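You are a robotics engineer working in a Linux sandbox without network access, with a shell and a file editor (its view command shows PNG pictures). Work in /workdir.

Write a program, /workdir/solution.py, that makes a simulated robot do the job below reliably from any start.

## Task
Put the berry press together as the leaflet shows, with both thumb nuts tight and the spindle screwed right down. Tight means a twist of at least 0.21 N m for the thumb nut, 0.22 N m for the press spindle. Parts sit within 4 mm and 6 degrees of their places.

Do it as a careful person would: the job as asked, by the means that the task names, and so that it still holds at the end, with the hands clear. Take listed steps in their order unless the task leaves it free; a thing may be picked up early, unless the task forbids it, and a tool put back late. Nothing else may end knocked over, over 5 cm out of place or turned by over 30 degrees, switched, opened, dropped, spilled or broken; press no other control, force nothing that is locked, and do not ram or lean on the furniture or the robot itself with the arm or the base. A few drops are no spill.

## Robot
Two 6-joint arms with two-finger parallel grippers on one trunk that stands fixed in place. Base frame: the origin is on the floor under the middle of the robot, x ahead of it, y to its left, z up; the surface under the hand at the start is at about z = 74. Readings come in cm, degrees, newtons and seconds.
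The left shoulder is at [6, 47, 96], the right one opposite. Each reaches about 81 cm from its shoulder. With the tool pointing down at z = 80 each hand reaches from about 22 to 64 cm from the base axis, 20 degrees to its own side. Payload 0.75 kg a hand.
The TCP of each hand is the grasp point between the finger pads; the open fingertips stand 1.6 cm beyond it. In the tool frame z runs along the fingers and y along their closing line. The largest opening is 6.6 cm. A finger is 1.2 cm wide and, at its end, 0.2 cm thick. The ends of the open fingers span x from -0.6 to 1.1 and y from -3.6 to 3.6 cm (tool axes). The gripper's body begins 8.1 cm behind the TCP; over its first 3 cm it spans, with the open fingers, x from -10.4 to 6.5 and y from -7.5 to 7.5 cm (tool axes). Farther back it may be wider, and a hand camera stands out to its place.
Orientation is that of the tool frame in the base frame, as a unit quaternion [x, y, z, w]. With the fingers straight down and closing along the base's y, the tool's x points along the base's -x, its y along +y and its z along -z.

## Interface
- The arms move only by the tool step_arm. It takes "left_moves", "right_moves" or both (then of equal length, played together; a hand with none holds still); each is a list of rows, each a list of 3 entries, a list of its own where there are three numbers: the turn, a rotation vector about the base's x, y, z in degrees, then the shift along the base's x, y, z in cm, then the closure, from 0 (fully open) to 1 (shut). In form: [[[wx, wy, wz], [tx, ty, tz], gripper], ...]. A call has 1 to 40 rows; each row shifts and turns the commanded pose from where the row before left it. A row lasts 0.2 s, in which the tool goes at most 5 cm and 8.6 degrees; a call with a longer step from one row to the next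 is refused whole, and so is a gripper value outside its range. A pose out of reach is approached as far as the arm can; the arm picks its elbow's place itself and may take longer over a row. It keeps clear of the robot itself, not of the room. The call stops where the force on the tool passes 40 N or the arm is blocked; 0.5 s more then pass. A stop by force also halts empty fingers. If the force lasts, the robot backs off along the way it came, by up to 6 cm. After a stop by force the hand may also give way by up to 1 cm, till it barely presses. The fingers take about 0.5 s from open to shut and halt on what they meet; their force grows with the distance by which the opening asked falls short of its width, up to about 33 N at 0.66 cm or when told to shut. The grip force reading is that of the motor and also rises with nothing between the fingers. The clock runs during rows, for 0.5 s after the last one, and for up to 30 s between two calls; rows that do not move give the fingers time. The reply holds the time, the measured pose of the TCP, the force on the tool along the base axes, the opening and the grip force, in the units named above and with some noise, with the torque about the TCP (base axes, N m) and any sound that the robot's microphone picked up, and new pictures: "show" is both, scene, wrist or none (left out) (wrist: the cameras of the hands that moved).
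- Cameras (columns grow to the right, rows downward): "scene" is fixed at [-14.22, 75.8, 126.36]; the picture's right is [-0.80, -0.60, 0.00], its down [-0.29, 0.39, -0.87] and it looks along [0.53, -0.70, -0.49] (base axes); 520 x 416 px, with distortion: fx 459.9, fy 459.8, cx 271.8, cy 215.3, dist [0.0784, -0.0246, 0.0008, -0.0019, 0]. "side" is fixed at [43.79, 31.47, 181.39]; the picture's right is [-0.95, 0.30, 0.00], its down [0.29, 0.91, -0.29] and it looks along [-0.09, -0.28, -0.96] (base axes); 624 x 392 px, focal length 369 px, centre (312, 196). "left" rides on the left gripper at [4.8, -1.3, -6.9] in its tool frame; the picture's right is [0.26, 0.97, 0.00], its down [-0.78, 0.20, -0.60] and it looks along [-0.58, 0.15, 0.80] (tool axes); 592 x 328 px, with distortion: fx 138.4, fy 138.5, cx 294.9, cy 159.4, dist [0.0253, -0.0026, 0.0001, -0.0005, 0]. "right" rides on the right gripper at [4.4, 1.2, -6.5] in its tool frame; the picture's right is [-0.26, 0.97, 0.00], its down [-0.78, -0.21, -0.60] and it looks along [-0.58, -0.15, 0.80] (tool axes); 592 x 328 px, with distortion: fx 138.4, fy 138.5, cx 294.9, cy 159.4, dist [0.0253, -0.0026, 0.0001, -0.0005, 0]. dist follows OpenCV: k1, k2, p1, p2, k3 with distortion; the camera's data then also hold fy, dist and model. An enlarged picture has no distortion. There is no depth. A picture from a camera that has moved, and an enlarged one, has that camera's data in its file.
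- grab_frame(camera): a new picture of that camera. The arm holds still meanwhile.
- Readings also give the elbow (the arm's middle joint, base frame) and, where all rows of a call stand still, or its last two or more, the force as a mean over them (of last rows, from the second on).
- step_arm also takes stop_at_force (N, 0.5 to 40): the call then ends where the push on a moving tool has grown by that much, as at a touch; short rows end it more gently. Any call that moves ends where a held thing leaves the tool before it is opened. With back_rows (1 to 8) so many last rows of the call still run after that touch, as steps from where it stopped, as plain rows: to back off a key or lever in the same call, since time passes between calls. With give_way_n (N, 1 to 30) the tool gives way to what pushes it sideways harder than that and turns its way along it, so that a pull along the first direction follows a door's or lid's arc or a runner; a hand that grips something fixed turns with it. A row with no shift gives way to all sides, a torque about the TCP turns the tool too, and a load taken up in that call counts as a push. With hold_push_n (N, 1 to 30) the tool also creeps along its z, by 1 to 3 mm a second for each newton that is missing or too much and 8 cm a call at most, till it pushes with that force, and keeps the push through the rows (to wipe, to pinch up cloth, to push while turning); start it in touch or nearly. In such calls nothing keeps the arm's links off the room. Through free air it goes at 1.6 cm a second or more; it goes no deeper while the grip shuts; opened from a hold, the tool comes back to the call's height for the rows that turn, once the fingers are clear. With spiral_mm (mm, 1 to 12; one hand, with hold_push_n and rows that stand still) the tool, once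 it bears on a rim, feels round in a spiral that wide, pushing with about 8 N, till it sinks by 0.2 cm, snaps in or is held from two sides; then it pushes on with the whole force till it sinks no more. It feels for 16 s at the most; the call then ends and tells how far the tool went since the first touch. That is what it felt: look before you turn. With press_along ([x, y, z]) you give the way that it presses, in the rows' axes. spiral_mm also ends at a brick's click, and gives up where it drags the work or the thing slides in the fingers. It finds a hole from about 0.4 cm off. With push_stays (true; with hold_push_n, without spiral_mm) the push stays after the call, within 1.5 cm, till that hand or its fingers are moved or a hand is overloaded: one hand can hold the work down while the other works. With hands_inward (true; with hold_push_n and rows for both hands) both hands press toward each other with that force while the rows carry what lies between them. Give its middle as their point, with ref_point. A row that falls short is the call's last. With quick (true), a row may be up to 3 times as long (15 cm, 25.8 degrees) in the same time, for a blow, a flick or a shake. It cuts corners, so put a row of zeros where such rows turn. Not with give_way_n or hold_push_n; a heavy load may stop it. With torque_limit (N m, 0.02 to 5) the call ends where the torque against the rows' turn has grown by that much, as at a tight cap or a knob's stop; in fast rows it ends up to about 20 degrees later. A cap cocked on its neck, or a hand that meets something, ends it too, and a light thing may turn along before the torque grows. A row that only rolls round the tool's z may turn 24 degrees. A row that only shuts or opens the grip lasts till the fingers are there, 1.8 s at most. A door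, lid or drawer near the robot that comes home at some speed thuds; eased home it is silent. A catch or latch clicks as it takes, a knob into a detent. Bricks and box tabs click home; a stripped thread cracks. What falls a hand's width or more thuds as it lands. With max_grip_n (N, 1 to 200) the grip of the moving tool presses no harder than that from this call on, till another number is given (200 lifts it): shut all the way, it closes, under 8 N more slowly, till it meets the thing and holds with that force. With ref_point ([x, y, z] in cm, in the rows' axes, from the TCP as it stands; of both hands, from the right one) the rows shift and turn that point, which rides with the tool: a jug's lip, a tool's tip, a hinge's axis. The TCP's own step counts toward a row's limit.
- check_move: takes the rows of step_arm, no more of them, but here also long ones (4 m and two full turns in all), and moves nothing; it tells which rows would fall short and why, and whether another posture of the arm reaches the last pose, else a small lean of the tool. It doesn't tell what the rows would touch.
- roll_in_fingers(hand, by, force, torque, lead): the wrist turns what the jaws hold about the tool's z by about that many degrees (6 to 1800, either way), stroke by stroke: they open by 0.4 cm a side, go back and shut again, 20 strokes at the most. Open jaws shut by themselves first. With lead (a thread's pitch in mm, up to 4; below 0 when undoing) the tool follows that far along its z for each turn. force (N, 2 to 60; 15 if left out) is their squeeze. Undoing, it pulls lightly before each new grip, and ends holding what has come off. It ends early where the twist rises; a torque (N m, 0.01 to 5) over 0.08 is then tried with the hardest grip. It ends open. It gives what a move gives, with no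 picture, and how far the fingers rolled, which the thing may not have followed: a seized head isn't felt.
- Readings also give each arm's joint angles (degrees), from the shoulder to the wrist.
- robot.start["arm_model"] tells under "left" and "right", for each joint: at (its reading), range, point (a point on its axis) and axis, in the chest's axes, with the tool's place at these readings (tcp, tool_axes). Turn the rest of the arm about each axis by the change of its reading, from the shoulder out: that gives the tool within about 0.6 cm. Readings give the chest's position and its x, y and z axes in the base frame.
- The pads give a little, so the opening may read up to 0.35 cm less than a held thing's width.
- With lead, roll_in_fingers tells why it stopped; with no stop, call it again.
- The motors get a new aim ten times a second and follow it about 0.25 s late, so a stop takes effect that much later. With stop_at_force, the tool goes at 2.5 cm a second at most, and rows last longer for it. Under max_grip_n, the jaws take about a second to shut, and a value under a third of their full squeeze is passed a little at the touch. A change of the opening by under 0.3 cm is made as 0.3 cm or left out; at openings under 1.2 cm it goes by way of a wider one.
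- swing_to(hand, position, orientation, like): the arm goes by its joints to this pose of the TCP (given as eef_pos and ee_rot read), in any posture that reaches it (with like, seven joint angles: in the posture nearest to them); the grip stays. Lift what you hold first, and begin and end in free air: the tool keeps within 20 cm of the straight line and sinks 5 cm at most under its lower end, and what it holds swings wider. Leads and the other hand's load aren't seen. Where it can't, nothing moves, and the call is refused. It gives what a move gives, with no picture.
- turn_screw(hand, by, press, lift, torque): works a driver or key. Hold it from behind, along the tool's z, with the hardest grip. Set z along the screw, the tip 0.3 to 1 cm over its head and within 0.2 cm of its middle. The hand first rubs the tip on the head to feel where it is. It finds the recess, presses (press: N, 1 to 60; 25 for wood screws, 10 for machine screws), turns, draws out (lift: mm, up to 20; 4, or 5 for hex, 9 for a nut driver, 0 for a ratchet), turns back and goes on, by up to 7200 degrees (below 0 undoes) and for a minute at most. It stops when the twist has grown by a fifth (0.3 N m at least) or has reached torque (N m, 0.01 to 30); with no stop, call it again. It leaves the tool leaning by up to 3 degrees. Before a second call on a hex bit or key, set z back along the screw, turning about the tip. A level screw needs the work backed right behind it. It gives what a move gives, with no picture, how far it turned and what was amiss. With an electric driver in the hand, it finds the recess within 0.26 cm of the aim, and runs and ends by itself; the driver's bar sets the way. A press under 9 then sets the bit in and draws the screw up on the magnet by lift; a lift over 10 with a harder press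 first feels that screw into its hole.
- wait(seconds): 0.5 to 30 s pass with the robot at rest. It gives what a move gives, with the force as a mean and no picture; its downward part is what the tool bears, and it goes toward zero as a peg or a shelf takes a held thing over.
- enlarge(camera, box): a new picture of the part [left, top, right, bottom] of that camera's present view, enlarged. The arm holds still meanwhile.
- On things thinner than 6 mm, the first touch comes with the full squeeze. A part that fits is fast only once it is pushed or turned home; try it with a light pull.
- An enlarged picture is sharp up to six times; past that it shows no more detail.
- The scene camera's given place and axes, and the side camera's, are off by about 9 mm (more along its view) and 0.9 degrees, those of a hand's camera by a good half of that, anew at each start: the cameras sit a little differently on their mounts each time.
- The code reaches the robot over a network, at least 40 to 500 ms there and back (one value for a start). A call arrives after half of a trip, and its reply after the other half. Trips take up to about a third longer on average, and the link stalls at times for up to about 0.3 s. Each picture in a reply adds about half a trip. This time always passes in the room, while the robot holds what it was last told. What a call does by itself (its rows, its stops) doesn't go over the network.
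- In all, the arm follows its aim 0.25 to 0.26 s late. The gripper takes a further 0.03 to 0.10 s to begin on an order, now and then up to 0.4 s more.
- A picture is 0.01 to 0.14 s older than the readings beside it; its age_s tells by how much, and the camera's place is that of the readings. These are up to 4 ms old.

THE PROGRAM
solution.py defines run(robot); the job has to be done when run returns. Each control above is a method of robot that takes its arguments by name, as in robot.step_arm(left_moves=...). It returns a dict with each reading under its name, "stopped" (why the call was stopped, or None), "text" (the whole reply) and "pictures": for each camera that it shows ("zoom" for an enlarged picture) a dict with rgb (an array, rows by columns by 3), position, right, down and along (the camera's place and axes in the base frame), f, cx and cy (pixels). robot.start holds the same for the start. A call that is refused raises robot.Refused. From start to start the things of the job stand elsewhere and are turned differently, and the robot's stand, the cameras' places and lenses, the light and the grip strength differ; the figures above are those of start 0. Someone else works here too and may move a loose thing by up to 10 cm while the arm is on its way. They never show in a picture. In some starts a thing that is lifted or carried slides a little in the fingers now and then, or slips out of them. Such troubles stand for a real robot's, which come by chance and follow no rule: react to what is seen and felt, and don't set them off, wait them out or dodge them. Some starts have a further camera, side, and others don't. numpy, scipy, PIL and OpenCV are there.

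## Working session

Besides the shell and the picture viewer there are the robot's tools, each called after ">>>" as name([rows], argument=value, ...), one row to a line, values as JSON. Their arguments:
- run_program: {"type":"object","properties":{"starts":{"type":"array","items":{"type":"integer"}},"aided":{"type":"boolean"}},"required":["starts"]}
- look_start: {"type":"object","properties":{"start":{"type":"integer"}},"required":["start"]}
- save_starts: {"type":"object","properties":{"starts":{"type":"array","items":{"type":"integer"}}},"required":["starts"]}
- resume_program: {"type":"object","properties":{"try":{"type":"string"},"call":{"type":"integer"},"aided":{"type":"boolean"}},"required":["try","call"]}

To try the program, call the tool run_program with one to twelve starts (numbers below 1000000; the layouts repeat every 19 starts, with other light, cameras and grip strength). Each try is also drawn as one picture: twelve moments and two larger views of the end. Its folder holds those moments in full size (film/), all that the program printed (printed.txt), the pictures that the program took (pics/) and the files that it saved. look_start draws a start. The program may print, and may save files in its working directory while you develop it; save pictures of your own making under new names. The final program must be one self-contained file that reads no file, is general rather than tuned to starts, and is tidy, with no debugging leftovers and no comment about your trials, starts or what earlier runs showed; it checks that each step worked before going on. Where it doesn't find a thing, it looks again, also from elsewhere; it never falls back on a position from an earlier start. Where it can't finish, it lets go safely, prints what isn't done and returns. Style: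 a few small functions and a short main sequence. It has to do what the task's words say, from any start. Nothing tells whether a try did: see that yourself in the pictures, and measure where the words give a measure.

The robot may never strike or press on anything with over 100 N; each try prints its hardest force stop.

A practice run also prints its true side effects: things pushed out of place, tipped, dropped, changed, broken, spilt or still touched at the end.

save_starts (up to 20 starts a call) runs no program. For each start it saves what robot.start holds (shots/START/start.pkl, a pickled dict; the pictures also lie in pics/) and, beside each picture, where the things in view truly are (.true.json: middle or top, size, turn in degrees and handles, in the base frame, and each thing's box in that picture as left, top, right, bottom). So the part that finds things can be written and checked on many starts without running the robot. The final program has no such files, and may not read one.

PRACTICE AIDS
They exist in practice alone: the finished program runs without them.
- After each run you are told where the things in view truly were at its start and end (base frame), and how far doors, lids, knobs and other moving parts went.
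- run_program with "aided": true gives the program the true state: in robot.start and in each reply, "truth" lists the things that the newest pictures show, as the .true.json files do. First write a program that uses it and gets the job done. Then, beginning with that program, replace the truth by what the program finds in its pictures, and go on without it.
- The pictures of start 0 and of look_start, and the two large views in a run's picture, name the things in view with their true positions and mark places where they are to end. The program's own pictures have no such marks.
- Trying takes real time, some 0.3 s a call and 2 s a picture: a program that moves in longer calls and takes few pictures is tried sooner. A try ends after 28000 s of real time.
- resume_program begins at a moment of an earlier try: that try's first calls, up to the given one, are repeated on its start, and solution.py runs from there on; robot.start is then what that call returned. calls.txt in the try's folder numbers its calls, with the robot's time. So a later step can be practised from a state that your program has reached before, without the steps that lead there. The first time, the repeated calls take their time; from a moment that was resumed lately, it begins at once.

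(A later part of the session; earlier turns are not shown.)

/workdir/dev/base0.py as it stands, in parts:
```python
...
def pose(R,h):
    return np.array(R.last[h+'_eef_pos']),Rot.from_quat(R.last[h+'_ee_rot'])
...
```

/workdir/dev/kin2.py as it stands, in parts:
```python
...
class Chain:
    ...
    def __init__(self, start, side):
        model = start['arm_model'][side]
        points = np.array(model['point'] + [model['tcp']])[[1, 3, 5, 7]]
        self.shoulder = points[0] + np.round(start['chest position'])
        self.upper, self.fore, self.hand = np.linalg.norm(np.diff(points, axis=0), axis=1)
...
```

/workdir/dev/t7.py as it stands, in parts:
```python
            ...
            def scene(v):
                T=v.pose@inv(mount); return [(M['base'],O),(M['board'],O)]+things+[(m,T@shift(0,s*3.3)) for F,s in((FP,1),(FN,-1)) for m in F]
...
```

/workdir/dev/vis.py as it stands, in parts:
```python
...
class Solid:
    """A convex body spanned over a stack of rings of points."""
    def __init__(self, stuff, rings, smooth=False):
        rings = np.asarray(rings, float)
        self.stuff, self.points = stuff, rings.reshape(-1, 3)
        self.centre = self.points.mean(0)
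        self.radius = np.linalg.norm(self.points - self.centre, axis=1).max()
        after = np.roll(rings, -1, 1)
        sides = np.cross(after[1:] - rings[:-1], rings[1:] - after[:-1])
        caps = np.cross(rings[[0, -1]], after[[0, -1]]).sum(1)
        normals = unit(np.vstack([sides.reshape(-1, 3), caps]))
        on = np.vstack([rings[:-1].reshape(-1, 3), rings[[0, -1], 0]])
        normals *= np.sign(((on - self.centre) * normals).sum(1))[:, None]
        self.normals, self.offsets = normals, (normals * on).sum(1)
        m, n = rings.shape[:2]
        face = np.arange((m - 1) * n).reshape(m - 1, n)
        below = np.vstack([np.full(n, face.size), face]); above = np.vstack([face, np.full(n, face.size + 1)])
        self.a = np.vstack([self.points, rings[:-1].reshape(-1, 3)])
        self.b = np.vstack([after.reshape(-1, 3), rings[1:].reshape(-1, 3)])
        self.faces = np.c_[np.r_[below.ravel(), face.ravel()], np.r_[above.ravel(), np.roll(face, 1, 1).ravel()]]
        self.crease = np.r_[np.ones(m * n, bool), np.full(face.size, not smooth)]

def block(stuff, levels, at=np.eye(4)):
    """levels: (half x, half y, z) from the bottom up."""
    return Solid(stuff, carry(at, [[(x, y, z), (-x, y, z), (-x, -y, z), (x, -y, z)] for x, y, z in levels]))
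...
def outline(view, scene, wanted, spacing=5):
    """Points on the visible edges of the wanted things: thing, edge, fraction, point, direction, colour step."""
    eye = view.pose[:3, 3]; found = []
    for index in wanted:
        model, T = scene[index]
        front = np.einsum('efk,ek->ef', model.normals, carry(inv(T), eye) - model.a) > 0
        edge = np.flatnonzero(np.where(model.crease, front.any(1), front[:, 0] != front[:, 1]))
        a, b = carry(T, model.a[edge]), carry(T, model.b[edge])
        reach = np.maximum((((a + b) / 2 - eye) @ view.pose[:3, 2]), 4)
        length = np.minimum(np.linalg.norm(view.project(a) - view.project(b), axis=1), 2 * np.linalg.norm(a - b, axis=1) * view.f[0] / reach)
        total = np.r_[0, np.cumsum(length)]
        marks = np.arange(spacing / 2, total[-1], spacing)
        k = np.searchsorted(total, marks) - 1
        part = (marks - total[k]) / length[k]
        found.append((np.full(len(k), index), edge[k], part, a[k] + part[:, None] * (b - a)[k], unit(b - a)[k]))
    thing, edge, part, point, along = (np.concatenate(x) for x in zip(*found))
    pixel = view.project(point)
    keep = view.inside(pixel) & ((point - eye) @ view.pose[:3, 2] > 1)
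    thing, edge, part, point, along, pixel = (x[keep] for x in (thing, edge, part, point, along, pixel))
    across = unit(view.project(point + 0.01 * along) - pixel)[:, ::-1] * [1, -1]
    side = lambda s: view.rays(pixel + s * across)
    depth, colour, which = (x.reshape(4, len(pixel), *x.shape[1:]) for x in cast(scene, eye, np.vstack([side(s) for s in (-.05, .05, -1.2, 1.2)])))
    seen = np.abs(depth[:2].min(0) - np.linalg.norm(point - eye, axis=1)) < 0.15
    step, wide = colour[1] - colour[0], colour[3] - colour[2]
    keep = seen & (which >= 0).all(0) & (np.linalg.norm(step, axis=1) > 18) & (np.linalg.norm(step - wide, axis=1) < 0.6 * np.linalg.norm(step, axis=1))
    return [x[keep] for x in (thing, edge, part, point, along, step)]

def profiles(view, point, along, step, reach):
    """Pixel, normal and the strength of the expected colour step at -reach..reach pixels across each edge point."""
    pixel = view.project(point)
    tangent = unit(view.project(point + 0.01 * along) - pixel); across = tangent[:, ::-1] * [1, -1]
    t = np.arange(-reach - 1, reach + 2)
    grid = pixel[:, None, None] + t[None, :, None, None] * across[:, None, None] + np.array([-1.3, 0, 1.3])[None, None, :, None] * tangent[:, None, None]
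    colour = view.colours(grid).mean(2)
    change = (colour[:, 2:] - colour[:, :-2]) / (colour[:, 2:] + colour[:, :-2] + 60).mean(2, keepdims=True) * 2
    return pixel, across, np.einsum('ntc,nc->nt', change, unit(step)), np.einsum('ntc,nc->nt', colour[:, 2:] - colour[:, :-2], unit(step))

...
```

View /tmp/a.png

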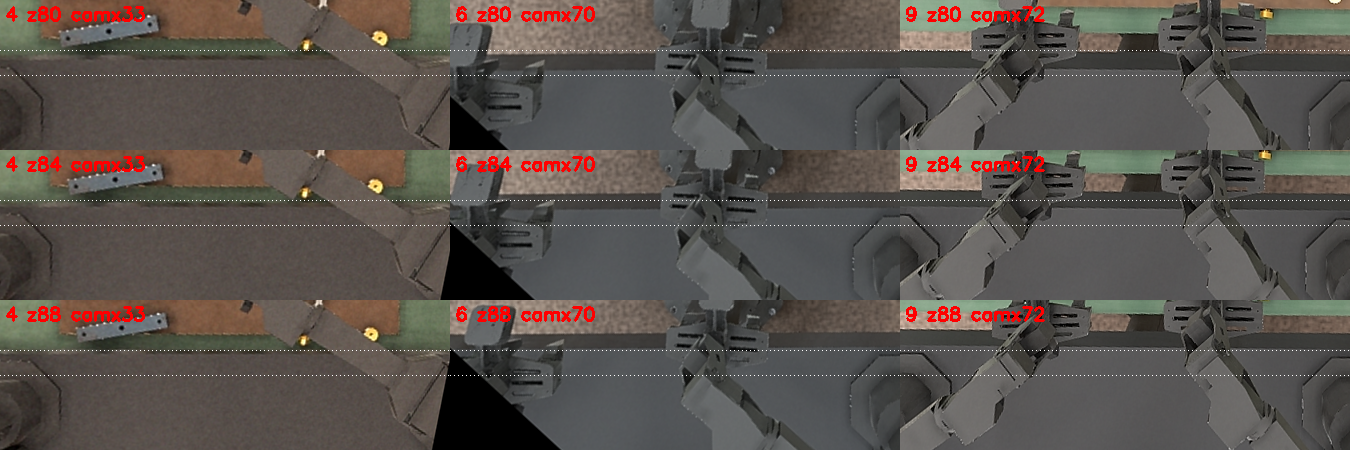

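```bash
cd /workdir/dev
cat > core.py <<'E'
from collections import namedtuple

import cv2
import numpy as np
from scipy.spatial import cKDTree
from scipy.spatial.transform import Rotation


# ------------------------------------------------------------------ poses (4 x 4; cm and degrees)

def shift(x=0., y=0., z=0.):
    T = np.eye(4)
    T[:3, 3] = x, y, z
    return T


def motion(steps):
    """Poses from steps: a shift and a rotation vector."""
    steps = np.array(steps, float)
    T = np.tile(np.eye(4), steps.shape[:-1] + (1, 1))
    T[..., :3, :3] = Rotation.from_rotvec(steps[..., 3:], degrees=True).as_matrix()
    T[..., :3, 3] = steps[..., :3]
    return T


def turn(axis, angles):
    """Turns about the x (0), y (1) or z (2) axis."""
    c, s = np.cos(np.radians(angles)), np.sin(np.radians(angles))
    i, j = (axis + 1) % 3, (axis + 2) % 3
    T = np.tile(np.eye(4), np.shape(angles) + (1, 1))
    T[..., i, i], T[..., i, j], T[..., j, i], T[..., j, j] = c, -s, s, c
    return T


def rx(angles): return turn(0, angles)
def ry(angles): return turn(1, angles)
def rz(angles): return turn(2, angles)


inv, norm = np.linalg.inv, np.linalg.norm
UP = np.array([0., 0., 1.])


def unit(v):
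    return v / (norm(v, axis=-1, keepdims=True) + 1e-12)


def carry(T, points):
    return np.asarray(points, float) @ np.swapaxes(T[..., :3, :3], -1, -2) + (T[:3, 3] if T.ndim == 2 else T[..., None, :3, 3])


def gap(A, B):
    """The step (world axes) from pose A to pose B."""
    between = Rotation.from_matrix(B[..., :3, :3] @ np.swapaxes(A[..., :3, :3], -1, -2))
    return np.concatenate([B[..., :3, 3] - A[..., :3, 3], between.as_rotvec(degrees=True)], -1)


def nudge(T, steps):
    """Pose T after steps in world axes."""
    U = motion(steps) @ T
    U[..., :3, 3] = T[..., :3, 3] + np.asarray(steps)[..., :3]
    return U


def lean(T):
    """Angle between a pose's z and the vertical."""
    return np.degrees(np.arccos(np.clip(T[..., 2, 2], -1, 1)))


def grid(*axes):
    return np.stack(np.meshgrid(*axes, indexing='ij'), -1).reshape(-1, len(axes))


def span(half, step):
    n = int(np.ceil(half / step - 1e-9))
    return np.arange(-n, n + 1) * step


def spread(shifts, turns):
    """Covariance of a step."""
    return np.diag(np.r_[np.ones(3) * shifts, np.ones(3) * turns] ** 2)


# ------------------------------------------------------------------ shapes

COLOUR = dict(  # of a side, of a top
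    wood=((180, 130, 80), (225, 185, 130)), board=((110, 85, 65), (135, 100, 82)), table=((110, 150, 125),) * 2,
    blue=((45, 60, 75), (90, 112, 138)), steel=((65, 68, 70), (215, 215, 215)), brass=((160, 125, 35), (230, 195, 80)),
    dark=((40, 40, 42),) * 2, hole=((40, 28, 20),) * 2, rod=((100, 88, 80),) * 2, bright=((205, 205, 208),) * 2,
    shade=((50, 58, 68),) * 2)


class Solid:
    """A convex body spanned over a stack of rings of points."""

    def __init__(self, stuff, rings, smooth=False):
        rings = np.asarray(rings, float)
        self.stuff, self.points = stuff, rings.reshape(-1, 3)
        self.centre = self.points.mean(0)
        self.radius = norm(self.points - self.centre, axis=1).max()
        after = np.roll(rings, -1, 1)
        sides = np.cross(after[1:] - rings[:-1], rings[1:] - after[:-1])
        caps = np.cross(rings[[0, -1]], after[[0, -1]]).sum(1)
        normals = unit(np.vstack([sides.reshape(-1, 3), caps]))
        on = np.vstack([rings[:-1].reshape(-1, 3), rings[[0, -1], 0]])
        self.normals = normals * np.sign(((on - self.centre) * normals).sum(1))[:, None]
        self.offsets = (self.normals * on).sum(1)
        m, n = rings.shape[:2]
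        face = np.arange((m - 1) * n).reshape(m - 1, n)
        below, above = np.vstack([np.full(n, face.size), face]), np.vstack([face, np.full(n, face.size + 1)])
        self.a = np.vstack([self.points, rings[:-1].reshape(-1, 3)])
        self.b = np.vstack([after.reshape(-1, 3), rings[1:].reshape(-1, 3)])
        self.faces = np.c_[np.r_[below.ravel(), face.ravel()], np.r_[above.ravel(), np.roll(face, 1, 1).ravel()]]
        self.crease = np.r_[np.ones(m * n, bool), np.full(face.size, not smooth)]


def block(stuff, levels, at=shift()):
    """levels: (half x, half y, z) from the bottom up."""
    return Solid(stuff, carry(at, [[(x, y, z), (-x, y, z), (-x, -y, z), (x, -y, z)] for x, y, z in levels]))


def box(stuff, xs, ys, zs):
    return block(stuff, [(np.ptp(xs) / 2, np.ptp(ys) / 2, z) for z in zs], shift(np.mean(xs), np.mean(ys)))


def lathe(stuff, levels, at=shift(), n=24):
    """levels: (radius, z) from the bottom up."""
    a, k = np.arange(n) * 2 * np.pi / n, 2 / (1 + np.cos(np.pi / n))
    return Solid(stuff, carry(at, [np.c_[k * r * np.cos(a), k * r * np.sin(a), np.full(n, z)] for r, z in levels]), True)


def ring(stuff, profile, n=8):
    """A ring of n straight walls with this cross-section (distance from the axis, z)."""
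    t = np.tan(np.pi / n)
    return [Solid(stuff, carry(rz(360 * k / n), [[(r, s * t * r, z) for r, z in profile] for s in (-1, 1)])) for k in range(n)]


class Model:
    """Solids that move together, with their edges (from a to b) and a cloud of points along these."""

    def __init__(self, solids):
        self.solids = solids
        self.a, self.b, self.crease = (np.concatenate([getattr(s, k) for s in solids]) for k in ('a', 'b', 'crease'))
        self.normals = np.concatenate([s.normals[s.faces] for s in solids])
        self.centres, self.radii = np.array([s.centre for s in solids]), np.array([s.radius for s in solids])
        dense = np.vstack([np.linspace(a, b, int(norm(b - a) / 0.4) + 2) for a, b in zip(self.a, self.b)])
        self.cloud = dense[np.unique(np.round(dense / 0.5), axis=0, return_index=True)[1]]
        self.low, self.high = self.a.min(0), self.a.max(0)
        self.middle, self.corners = (self.low + self.high) / 2, grid(*np.c_[self.low, self.high])


def cast(scene, eye, rays):
    """Depth, colour and index in the scene (a list of model and pose) of what each ray from the eye meets first."""
    depth, colour, which = np.full(len(rays), 1e3), np.zeros((len(rays), 3)), np.full(len(rays), -1)
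    for index, (model, T) in enumerate(scene):
        origin, ways = carry(inv(T), eye), rays @ T[:3, :3]
        to = model.centres - origin
        near = (to * to).sum(1) - (ways @ to.T) ** 2 < model.radii ** 2
        for k in np.flatnonzero(near.any(0)):
            solid, i = model.solids[k], np.flatnonzero(near[:, k])
            slope = ways[i] @ solid.normals.T
            t = (solid.offsets - solid.normals @ origin) / np.where(slope == 0, 1e-9, slope)
            entries = np.where(slope < 0, t, -1e9)
            entry = entries.max(1)
            hit = (entry < np.where(slope >= 0, t, 1e9).min(1)) & (entry > 0) & (entry < depth[i] - 1e-4)
            lit = np.clip(solid.normals[entries[hit].argmax(1)] @ T[2, :3], 0, 1) ** 4
            i = i[hit]
            depth[i], which[i], colour[i] = entry[hit], index, np.c_[1 - lit, lit] @ COLOUR[solid.stuff]
    return depth, colour, which


# ------------------------------------------------------------------ edges in pictures

Edges = namedtuple('Edges', 'thing point along step')


class View:
    """A picture without distortion. `read` is the camera's pose as given, `pose` as believed."""

    def __init__(self, picture):
        self.f = np.array([picture['f'], picture.get('fy', picture['f'])])
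        self.c = np.array([picture['cx'], picture['cy']]) - 0.5
        rgb = np.ascontiguousarray(picture['rgb'])
        self.size, valid = np.array(rgb.shape[1::-1]), np.ones(rgb.shape[:2], np.uint8)
        if picture.get('dist') is not None:
            K = np.array([[self.f[0], 0, self.c[0]], [0, self.f[1], self.c[1]], [0, 0, 1]])
            maps = cv2.initUndistortRectifyMap(K, np.array(picture['dist'], float), None, K, tuple(self.size), cv2.CV_32FC1)
            rgb = cv2.remap(rgb, *maps, cv2.INTER_CUBIC, borderMode=cv2.BORDER_REPLICATE)
            valid = cv2.remap(valid, *maps, cv2.INTER_NEAREST)
        self.valid = cv2.erode(np.pad(valid, 1), np.ones((7, 7)))
        self.rgb, self.maps = cv2.GaussianBlur(rgb.astype(np.float32), (0, 0), 0.8), {}
        self.read = shift(*picture['position'])
        self.read[:3, :3] = Rotation.from_matrix(np.c_[picture['right'], picture['down'], picture['along']]).as_matrix()
        self.pose = self.read

    def project(self, points):
        p = carry(inv(self.pose), points)
        return p[..., :2] / np.maximum(p[..., 2:], 0.05) * self.f + self.c

    def rays(self, pixels):
        return unit(np.c_[(pixels - self.c) / self.f, np.ones(len(pixels))]) @ self.pose[:3, :3].T

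    def inside(self, pixels):
        u, v = np.clip(pixels + 1.5, 0, self.size + 1).astype(int).T
        return self.valid[v, u] > 0

    def across(self, point, along):
        """The normals of edges in the picture."""
        return unit(self.project(point + 0.01 * along) - self.project(point))[:, ::-1] * [1, -1]

    def outline(self, scene, wanted, spacing=4):
        """Points on the visible edges of the wanted things, with the step of colour to be expected at each."""
        eye, found = self.pose[:3, 3], []
        for index in wanted:
            model, T = scene[index]
            front = np.einsum('efk,ek->ef', model.normals, carry(inv(T), eye) - model.a) > 0
            edge = np.where(model.crease, front.any(1), front[:, 0] != front[:, 1])
            a, b = carry(T, model.a[edge]), carry(T, model.b[edge])
            depth = np.maximum(((a + b) / 2 - eye) @ self.pose[:3, 2], 4)
            length = np.minimum(norm(self.project(a) - self.project(b), axis=1), 2 * norm(a - b, axis=1) * self.f[0] / depth)
            total = np.r_[0, np.cumsum(length)]
            marks = np.arange(spacing / 2, total[-1], spacing)
            k = np.searchsorted(total, marks) - 1
            found.append((np.full(len(k), index), a[k] + ((marks - total[k]) / length[k])[:, None] * (b - a)[k], unit(b - a)[k]))
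        thing, point, along = (np.concatenate(x) for x in zip(*found))
        keep = self.inside(self.project(point)) & ((point - eye) @ self.pose[:3, 2] > 1)
        thing, point, along = thing[keep], point[keep], along[keep]
        pixel, across = self.project(point), self.across(point, along)
        beside = np.vstack([self.rays(pixel + s * across) for s in (-0.05, 0.05, -1.2, 1.2)])
        depth, colour, which = (x.reshape(4, len(point), *x.shape[1:]) for x in cast(scene, eye, beside))
        step = colour[1] - colour[0]
        keep = (np.abs(depth[:2].min(0) - norm(point - eye, axis=1)) < 0.15) & (which >= 0).all(0) & (norm(step, axis=1) > 18)
        keep &= norm(step - colour[3] + colour[2], axis=1) < 0.6 * norm(step, axis=1)
        return Edges(thing[keep], point[keep], along[keep], step[keep])

    def match(self, edges, reach):
        """For each edge point: the normal, how many pixels along it the picture has that edge, and a weight."""
        across = self.across(edges.point, edges.along)
        comb = grid(np.arange(-reach - 2, reach + 3), [-1.3, 0, 1.3])
        pixels = self.project(edges.point)[:, None] + comb @ np.stack([across, across[:, ::-1] * [1, -1]], 1)
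        colour = cv2.remap(self.rgb, pixels.astype(np.float32), None, cv2.INTER_LINEAR, borderMode=cv2.BORDER_REPLICATE)
        colour = colour.reshape(len(across), -1, 3, 3).mean(2)
        change = np.einsum('ntc,nc->nt', colour[:, 2:] - colour[:, :-2], unit(edges.step))
        strength = 2 * change / (colour[:, 2:] + colour[:, :-2] + 60).mean(2)
        worth = np.minimum(strength[:, 1:-1], 0.5) * (change[:, 1:-1] >= change[:, :-2]) * (change[:, 1:-1] > change[:, 2:])
        t = np.arange(-reach, reach + 1)
        i, k = np.arange(len(across)), (worth * np.exp(-(t / reach) ** 2)).argmax(1)
        before, peak, after = change[i, k], change[i, k + 1], change[i, k + 2]
        miss = t[k] + np.clip(0.5 * (before - after) / np.minimum(before - 2 * peak + after, -1e-6), -0.5, 0.5)
        return across, miss, np.clip((worth[i, k] - 0.05) / 0.2, 0, 1)

    def pull(self, point, across, frame):
        """Pixels that edge points move along their normals per step in a frame's axes."""
        p = carry(inv(self.pose), point)
        g = across * self.f / p[:, 2:]
        way = np.c_[g, -(g * p[:, :2]).sum(1) / p[:, 2]] @ self.pose[:3, :3].T @ frame[:3, :3]
        return np.c_[way, np.radians(np.cross(carry(inv(frame), point), way))]

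    def edge_map(self, tint, sector, scale):
        """A shrunken map of how strong a step of this tint and direction is near each pixel."""
        if (tint, scale) not in self.maps:
            small = cv2.resize(self.rgb, None, fx=scale, fy=scale, interpolation=cv2.INTER_AREA)
            tinted, level = small @ unit(np.array(tint, np.float32)), 4 * small.mean(2) + 120
            self.maps[tint, scale] = [cv2.Sobel(tinted, -1, *d) / level for d in ((1, 0), (0, 1))]
        if (tint, sector, scale) not in self.maps:
            (gx, gy), c, s = self.maps[tint, scale], float(np.cos(sector * np.pi / 8)), float(np.sin(sector * np.pi / 8))
            strength = np.clip((gx * c + gy * s - 1.2 * np.abs(gy * c - gx * s)) * 1000, 0, 255).astype(np.uint8)
            self.maps[tint, sector, scale] = np.pad(cv2.GaussianBlur(cv2.dilate(strength, np.ones((3, 3))), (3, 3), 0.7), 1)
        return self.maps[tint, sector, scale]

    def rate(self, edges, moves, slack):
        """How well the edges lie on the picture's, to within `slack` pixels, after each of the moves."""
        if not len(edges.point):
            return np.zeros(len(moves))
        across, scale = self.across(edges.point, edges.along), min(1., 2. / slack)
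        sectors = np.round(np.arctan2(across[:, 1], across[:, 0]) * 8 / np.pi) % 16
        tints = np.round(edges.step / np.abs(edges.step).max(1, keepdims=True))
        keys, key_of = np.unique(np.c_[tints, sectors].astype(int), axis=0, return_inverse=True)
        maps = np.array([self.edge_map(tuple(key[:3]), key[3], scale) for key in keys])
        K = np.diag([*self.f * scale, 1])
        K[:2, 2] = (self.c + 0.5) * scale + 1
        cameras = (K @ (inv(self.pose) @ moves)[:, :3]).astype(np.float32)
        points, scores = np.c_[edges.point, np.ones(len(across))].T.astype(np.float32), []
        for chunk in np.array_split(cameras, 1 + len(moves) * len(across) // 200000):
            p = chunk @ points
            u, v = (np.clip(p[:, i] / np.maximum(p[:, 2], 0.1), 0, maps.shape[2 - i] - 1).astype(np.int32) for i in (0, 1))
            scores.append(maps[key_of.ravel(), v, u].mean(1) / 255)
        return np.concatenate(scores)
E
cat > world.py <<'E'
from core import *


# ------------------------------------------------------------------ the press
# The world's frame has its origin on the board, under the middle of the press's base.

BOARD, TABLE_Z = ((-18.9, 10.9), (-38.85, 38.85)), -1.2
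RACK = [shift(-7.5 + 7 * i, 17 + 5.5 * j) @ rz(-90) for j in range(4) for i in range(2)]
POST_STANDS = [shift(7.5, 20), shift(7.5, 28)]
HOLDER = shift(5, -33)
RODS = [shift(y=8.6), shift(y=-8.6)]
ROD_TOP, BEAM_TOP = 16.4, 14.95


def base_solids():
    """The tray with its pockets, the rods on their blocks and the spout."""
    solids = [lathe('shade', [(7.09, 0.3), (7.09, 2.02)], n=32), lathe('blue', [(3.63, 1.9), (3.63, 2.03)])]
    solids += ring('blue', [(6.87, 0.3), (7.19, 0.3), (7.19, 2.51), (6.87, 2.51)], 32)
    solids += ring('steel', [(5.25, 2), (5.76, 2), (5.76, 3.81), (5.37, 3.81), (5.25, 3.56)])
    solids += ring('steel', [(3.33, 2), (3.75, 2), (3.75, 3.56), (3.63, 3.81), (3.33, 3.81)])
    c, s = np.cos(np.pi / 8), np.sin(np.pi / 8)
    wedge = [[(w / s, 0, z), (5.4, (w - 5.4 * s) / c, z), (5.4, (5.4 * s - w) / c, z)] for w, z in ((1.29, 2), (1.29, 3.56), (1.41, 3.81))]
    solids += [Solid('steel', carry(rz(22.5 + 45 * k), wedge)) for k in range(8)]
    for rod in RODS:
        solids += [block('blue', [(2.14, 1.78, 0), (2.14, 1.78, 1.95)], rod), lathe('rod', [(0.39, 1.95), (0.39, 15.05)], rod, 16),
                   lathe('bright', [(0.39, 15.05), (0.39, 16.15), (0.3, ROD_TOP)], rod, 16)]
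    return solids + [box('blue', (-9.97, -7.1), (-1.11, 1.11), (1.13, 2.07))]


def board_solids():
    """The board with the racks and the spindle's holder."""
    return [box('board', *BOARD, (TABLE_Z, 0)), lathe('wood', [(1.7, 0), (1.7, 3.2)], HOLDER), lathe('hole', [(0.7, 3.1), (0.7, 3.205)], HOLDER),
            *(block('wood', [(1.3, 1.85, 0), (1.3, 1.85, 1.38)], slot) for slot in RACK),
            *(block('hole', [(0.75, 1.3, 1.3), (0.75, 1.3, 1.385)], slot) for slot in RACK)]


FIXED = Model(base_solids() + board_solids())
TABLE = Model([box('table', (-25, 60), (-80, 80), (-3, TABLE_Z))])


def floor_at(points):
    """Height of the board or the table under these points."""
    x, y = points[..., 0], points[..., 1]
    return np.where((x > BOARD[0][0]) & (x < BOARD[0][1]) & (np.abs(y) < BOARD[1][1]), 0, TABLE_Z)


# ------------------------------------------------------------------ the gripper (tool axes)

PAD_X, TIP_Z, WIDEST = 0.3, 1.65, 6.6
BODY = [((-2.7, 3.0), (-7.5, 7.5), (-11, -8.1)), ((2.7, 6.3), (-2.6, 2.6), (-11, -5.9)),  # rail, hand camera,
        ((-10.4, 0), (-2.4, 2.4), (-15, -8.1)), ((-3.5, 3.5), (-4.5, 4.5), (-24, -10))]   # second camera, wrist
BODY_MODEL = Model([box('dark', *limits) for limits in BODY])


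def finger(side):
    rings = [[(PAD_X + a * wide, side * y, z) for a, y in ((-1, inner), (1, inner), (1, outer), (-1, outer))]
             for wide, inner, outer, z in ((0.6, 0, 0.04, TIP_Z), (1.7, 0.25, 2.09, -3.5), (2.9, 0.4, 2.8, -5), (2.7, 0.4, 2.8, -8.1))]
    return Model([Solid('dark', rings[i:i + 2]) for i in range(3)])


FINGERS = {side: finger(side) for side in (1, -1)}


def gripper_room(points, opening):
    """About how far points (tool axes) are from the gripper; its body counts as half a centimetre larger."""
    x, y, z = points[..., 0], np.abs(points[..., 1]), points[..., 2]
    back, out = np.minimum(TIP_Z - z, 7), y - opening / 2
    room = np.maximum(np.maximum(np.abs(z + 3.2) - 4.85, np.abs(x - PAD_X) - 0.6 - 0.26 * back), np.maximum(-out, out - 0.2 - 0.38 * back))
    for (x0, x1), (_, y1), (z0, z1) in BODY:
        room = np.minimum(room, np.maximum(np.maximum(np.maximum(x0 - x, x - x1), np.maximum(z0 - z, z - z1)), y - y1) - 0.5)
    return room


def open_room(points):
    """How far points are from the board, the table and the leaflet that leans behind them."""
    return np.minimum(points[..., 2] - floor_at(points), 13.5 + 0.55 * points[..., 2] - points[..., 0])


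def tool_room(tools, openings, cloud):
    """The least distance from the gripper to its surroundings, for each tool pose."""
    openings = np.broadcast_to(openings, len(tools))
    tips = grid([-0.3, 0.9], [-0.5, 0.5], [TIP_Z]) * np.c_[np.ones(len(tools)), openings + 0.4, np.ones(len(tools))][:, None]
    room = np.minimum(open_room(carry(tools, tips)).min(1), open_room(carry(tools, BODY_MODEL.a[:, :3])).min(1) - 0.5)
    for i, (tool, opening) in enumerate(zip(tools, openings)):
        if room[i] > 0:
            points = (cloud - tool[:3, 3]) @ tool[:3, :3]
            near = points[(points[:, 2] < 3) & (np.abs(points[:, 1]) < 9)]
            room[i] = gripper_room(near, opening).min(initial=room[i])
    return room


# ------------------------------------------------------------------ the parts

Spot = namedtuple('Spot', 'pose rise rest cost', defaults=(0, None, 0))
Spot.__doc__ = """Where a part is let go, how far it slides down to get there, how it rests then, and how little that is liked."""
PLAY = 0.9  # the fingers open this much wider than what they take


class Kind:
    """A sort of part: its shape, how often it repeats in a turn, how it rests on a flat, and its grasps.

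    holds: (frame whose y is the closing line, width, distance of that frame past the TCP, cost)."""

    def __init__(self, name, solids, repeats, rests, holds):
        self.name, self.model, self.round = name, Model(solids), repeats > 2
        self.turns = rz(np.arange(repeats) * 360 / repeats)
        self.rests = [shift(z=-carry(T, self.model.a)[:, 2].min()) @ T for T in rests]
        tilts = ry(np.arange(0, 360, 7.5))
        grasps = np.concatenate([frame @ tilts @ shift(-PAD_X, 0, -depth) for frame, _, depth, _ in holds])
        widths, costs = (np.repeat([hold[k] for hold in holds], len(tilts)) for k in (1, 3))
        free = gripper_room(carry(inv(grasps), self.model.cloud), widths[:, None] + 0.3).min(1) > 0.1
        self.grasps, self.widths, self.costs = grasps[free], widths[free], costs[free]

    def nearest(self, pose, to):
        """Of the poses that look the same as `pose`, the one that is turned most like `to`."""
        if not self.round:
            alike = pose @ self.turns
            return alike[np.einsum('nij,ij->n', alike[:, :3, :3], to[:3, :3]).argmax()]
        R = pose[:3, :3].T @ to[:3, :3]
        return pose @ rz(np.degrees(np.arctan2(R[1, 0] - R[0, 1], R[0, 0] + R[1, 1])))


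def bore(radius, height, at=shift()):
    return lathe('hole', [(radius, -0.005), (radius, height + 0.005)], at, 16)


STAVE = Kind('stave', [block('wood', [(0.7, 1.25, 0), (0.7, 1.25, 6.38)]), block('wood', [(0.38, 1.25, 6.38), (0.38, 1.25, 7.65), (0.13, 1.05, 8.2)])],
             2, [rx(90), ry(90)],
             [(shift(z=5.6) @ rz(90), 1.4, 0.8, 0), (shift(z=7.2) @ rz(90), 0.76, 1.0, 0.5), (shift(z=5.6), 2.5, 0.8, 0.3), (shift(z=7.0), 2.5, 1.0, 0.6)])
HOOP = Kind('hoop', ring('steel', [(4.94, 0), (5.47, 0), (5.47, 1.6), (4.94, 1.6)]) + [box('steel', (s * 5.4, s * 8.07), (-0.68, 0.68), (0, 1.6)) for s in (-1, 1)],
            2, [shift()], [(shift(x, 0, 0.95), 1.36, 1.05, 0) for x in (-6.7, 6.7)])
RAM = Kind('ram', [lathe('wood', [(2.85, 0), (3.19, 0.34), (3.19, 1.4)], n=32), lathe('wood', [(1.2, 1.4), (1.2, 9.5)])],
           24, [shift()], [(shift(z=8.2), 2.4, 0.7, 0), (shift(z=6), 2.4, 0.7, 0.3)])
POST = Kind('post', [lathe('wood', [(1.2, 0), (1.2, 11)]), bore(0.44, 11)],
            24, [shift(), ry(90)], [(shift(z=z), 2.4, 0.4, cost) for z, cost in ((9.5, 0.3), (7.5, 0), (5.5, 0.1))])
BEAM = Kind('beam', [box('blue', (-1.6, 1.6), (-10.2, 10.2), (0, 2)), bore(0.65, 2)] + [bore(0.47, 2, rod) for rod in RODS],
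            2, [shift(), ry(90)],
            [(shift(0, y, 1.1) @ rz(90), 3.2, 0.9, (y / 4) ** 2) for y in span(6, 2)] + [(shift(x, 0, 1) @ rx(90), 2, 0.9, 0) for x in (-0.7, 0.7)])
NUT = Kind('nut', [lathe('brass', [(0.78, 0), (0.78, 0.5)]), lathe('brass', [(1.42, 0.5), (1.42, 1.6)]), bore(0.4, 1.6)],
           24, [shift(), ry(90), ry(180)], [(shift(z=1.05), 2.84, 1.0, 0)])
SPINDLE = Kind('spindle', [block('wood', [(3, 0.55, 5.2), (3.2, 0.75, 5.4), (3.2, 0.75, 6.8), (3, 0.55, 7)]), lathe('bright', [(1.1, 3.05), (1.1, 5.2)]),
                           lathe('bright', [(0.3, 0), (0.59, 0.68), (0.59, 3.05)], n=16)],
               2, [rx(90)], [(shift(z=6.1), 1.5, 0.8, 0), (shift(z=3.9) @ rz(90), 2.2, 0.9, 0.3)])

SEATS = {  # in the leaflet's order
    STAVE: [Spot(rz(45 * k) @ shift(4.5, 0, 2), 1.8) for k in range(8)],
    HOOP: [Spot(shift(z=8.38), 1.8)],
    RAM: [Spot(shift(z=2), 8.2)],
    POST: [Spot(rod @ shift(z=1.95), ROD_TOP - 1.95) for rod in RODS],
    BEAM: [Spot(shift(z=BEAM_TOP - 2), ROD_TOP - BEAM_TOP + 2)],
    NUT: [Spot(rod @ shift(z=BEAM_TOP), ROD_TOP - BEAM_TOP) for rod in RODS],
    SPINDLE: [Spot(shift(z=BEAM_TOP - 3.05), 3.05)]}
SOCKETS = {STAVE: [Spot(slot, 1.4) for slot in RACK], SPINDLE: [Spot(HOLDER @ shift(z=0.15) @ rz(a), 3.05) for a in range(0, 180, 20)]}


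class Part:
    """doubt: the covariance of a step in the part's own axes. seat: its place in the press, once it is there."""

    def __init__(self, kind, pose, doubt):
        self.kind, self.pose, self.doubt, self.seat = kind, pose, doubt, None

    @property
    def middle(self):
        return carry(self.pose, self.kind.model.middle)

    @property
    def corners(self):
        return carry(self.pose, self.kind.model.corners)
E
python - <<'E'
import time; t=time.time()
from world import *
print(time.time()-t,len(FIXED.cloud))
for k in SEATS: print(k.name,len(k.grasps),len(k.model.cloud))
E
```

```text
0.413970947265625 3611
stave 142 97
hoop 52 380
ram 67 424
post 125 552
beam 256 296
nut 48 112
spindle 29 251
```

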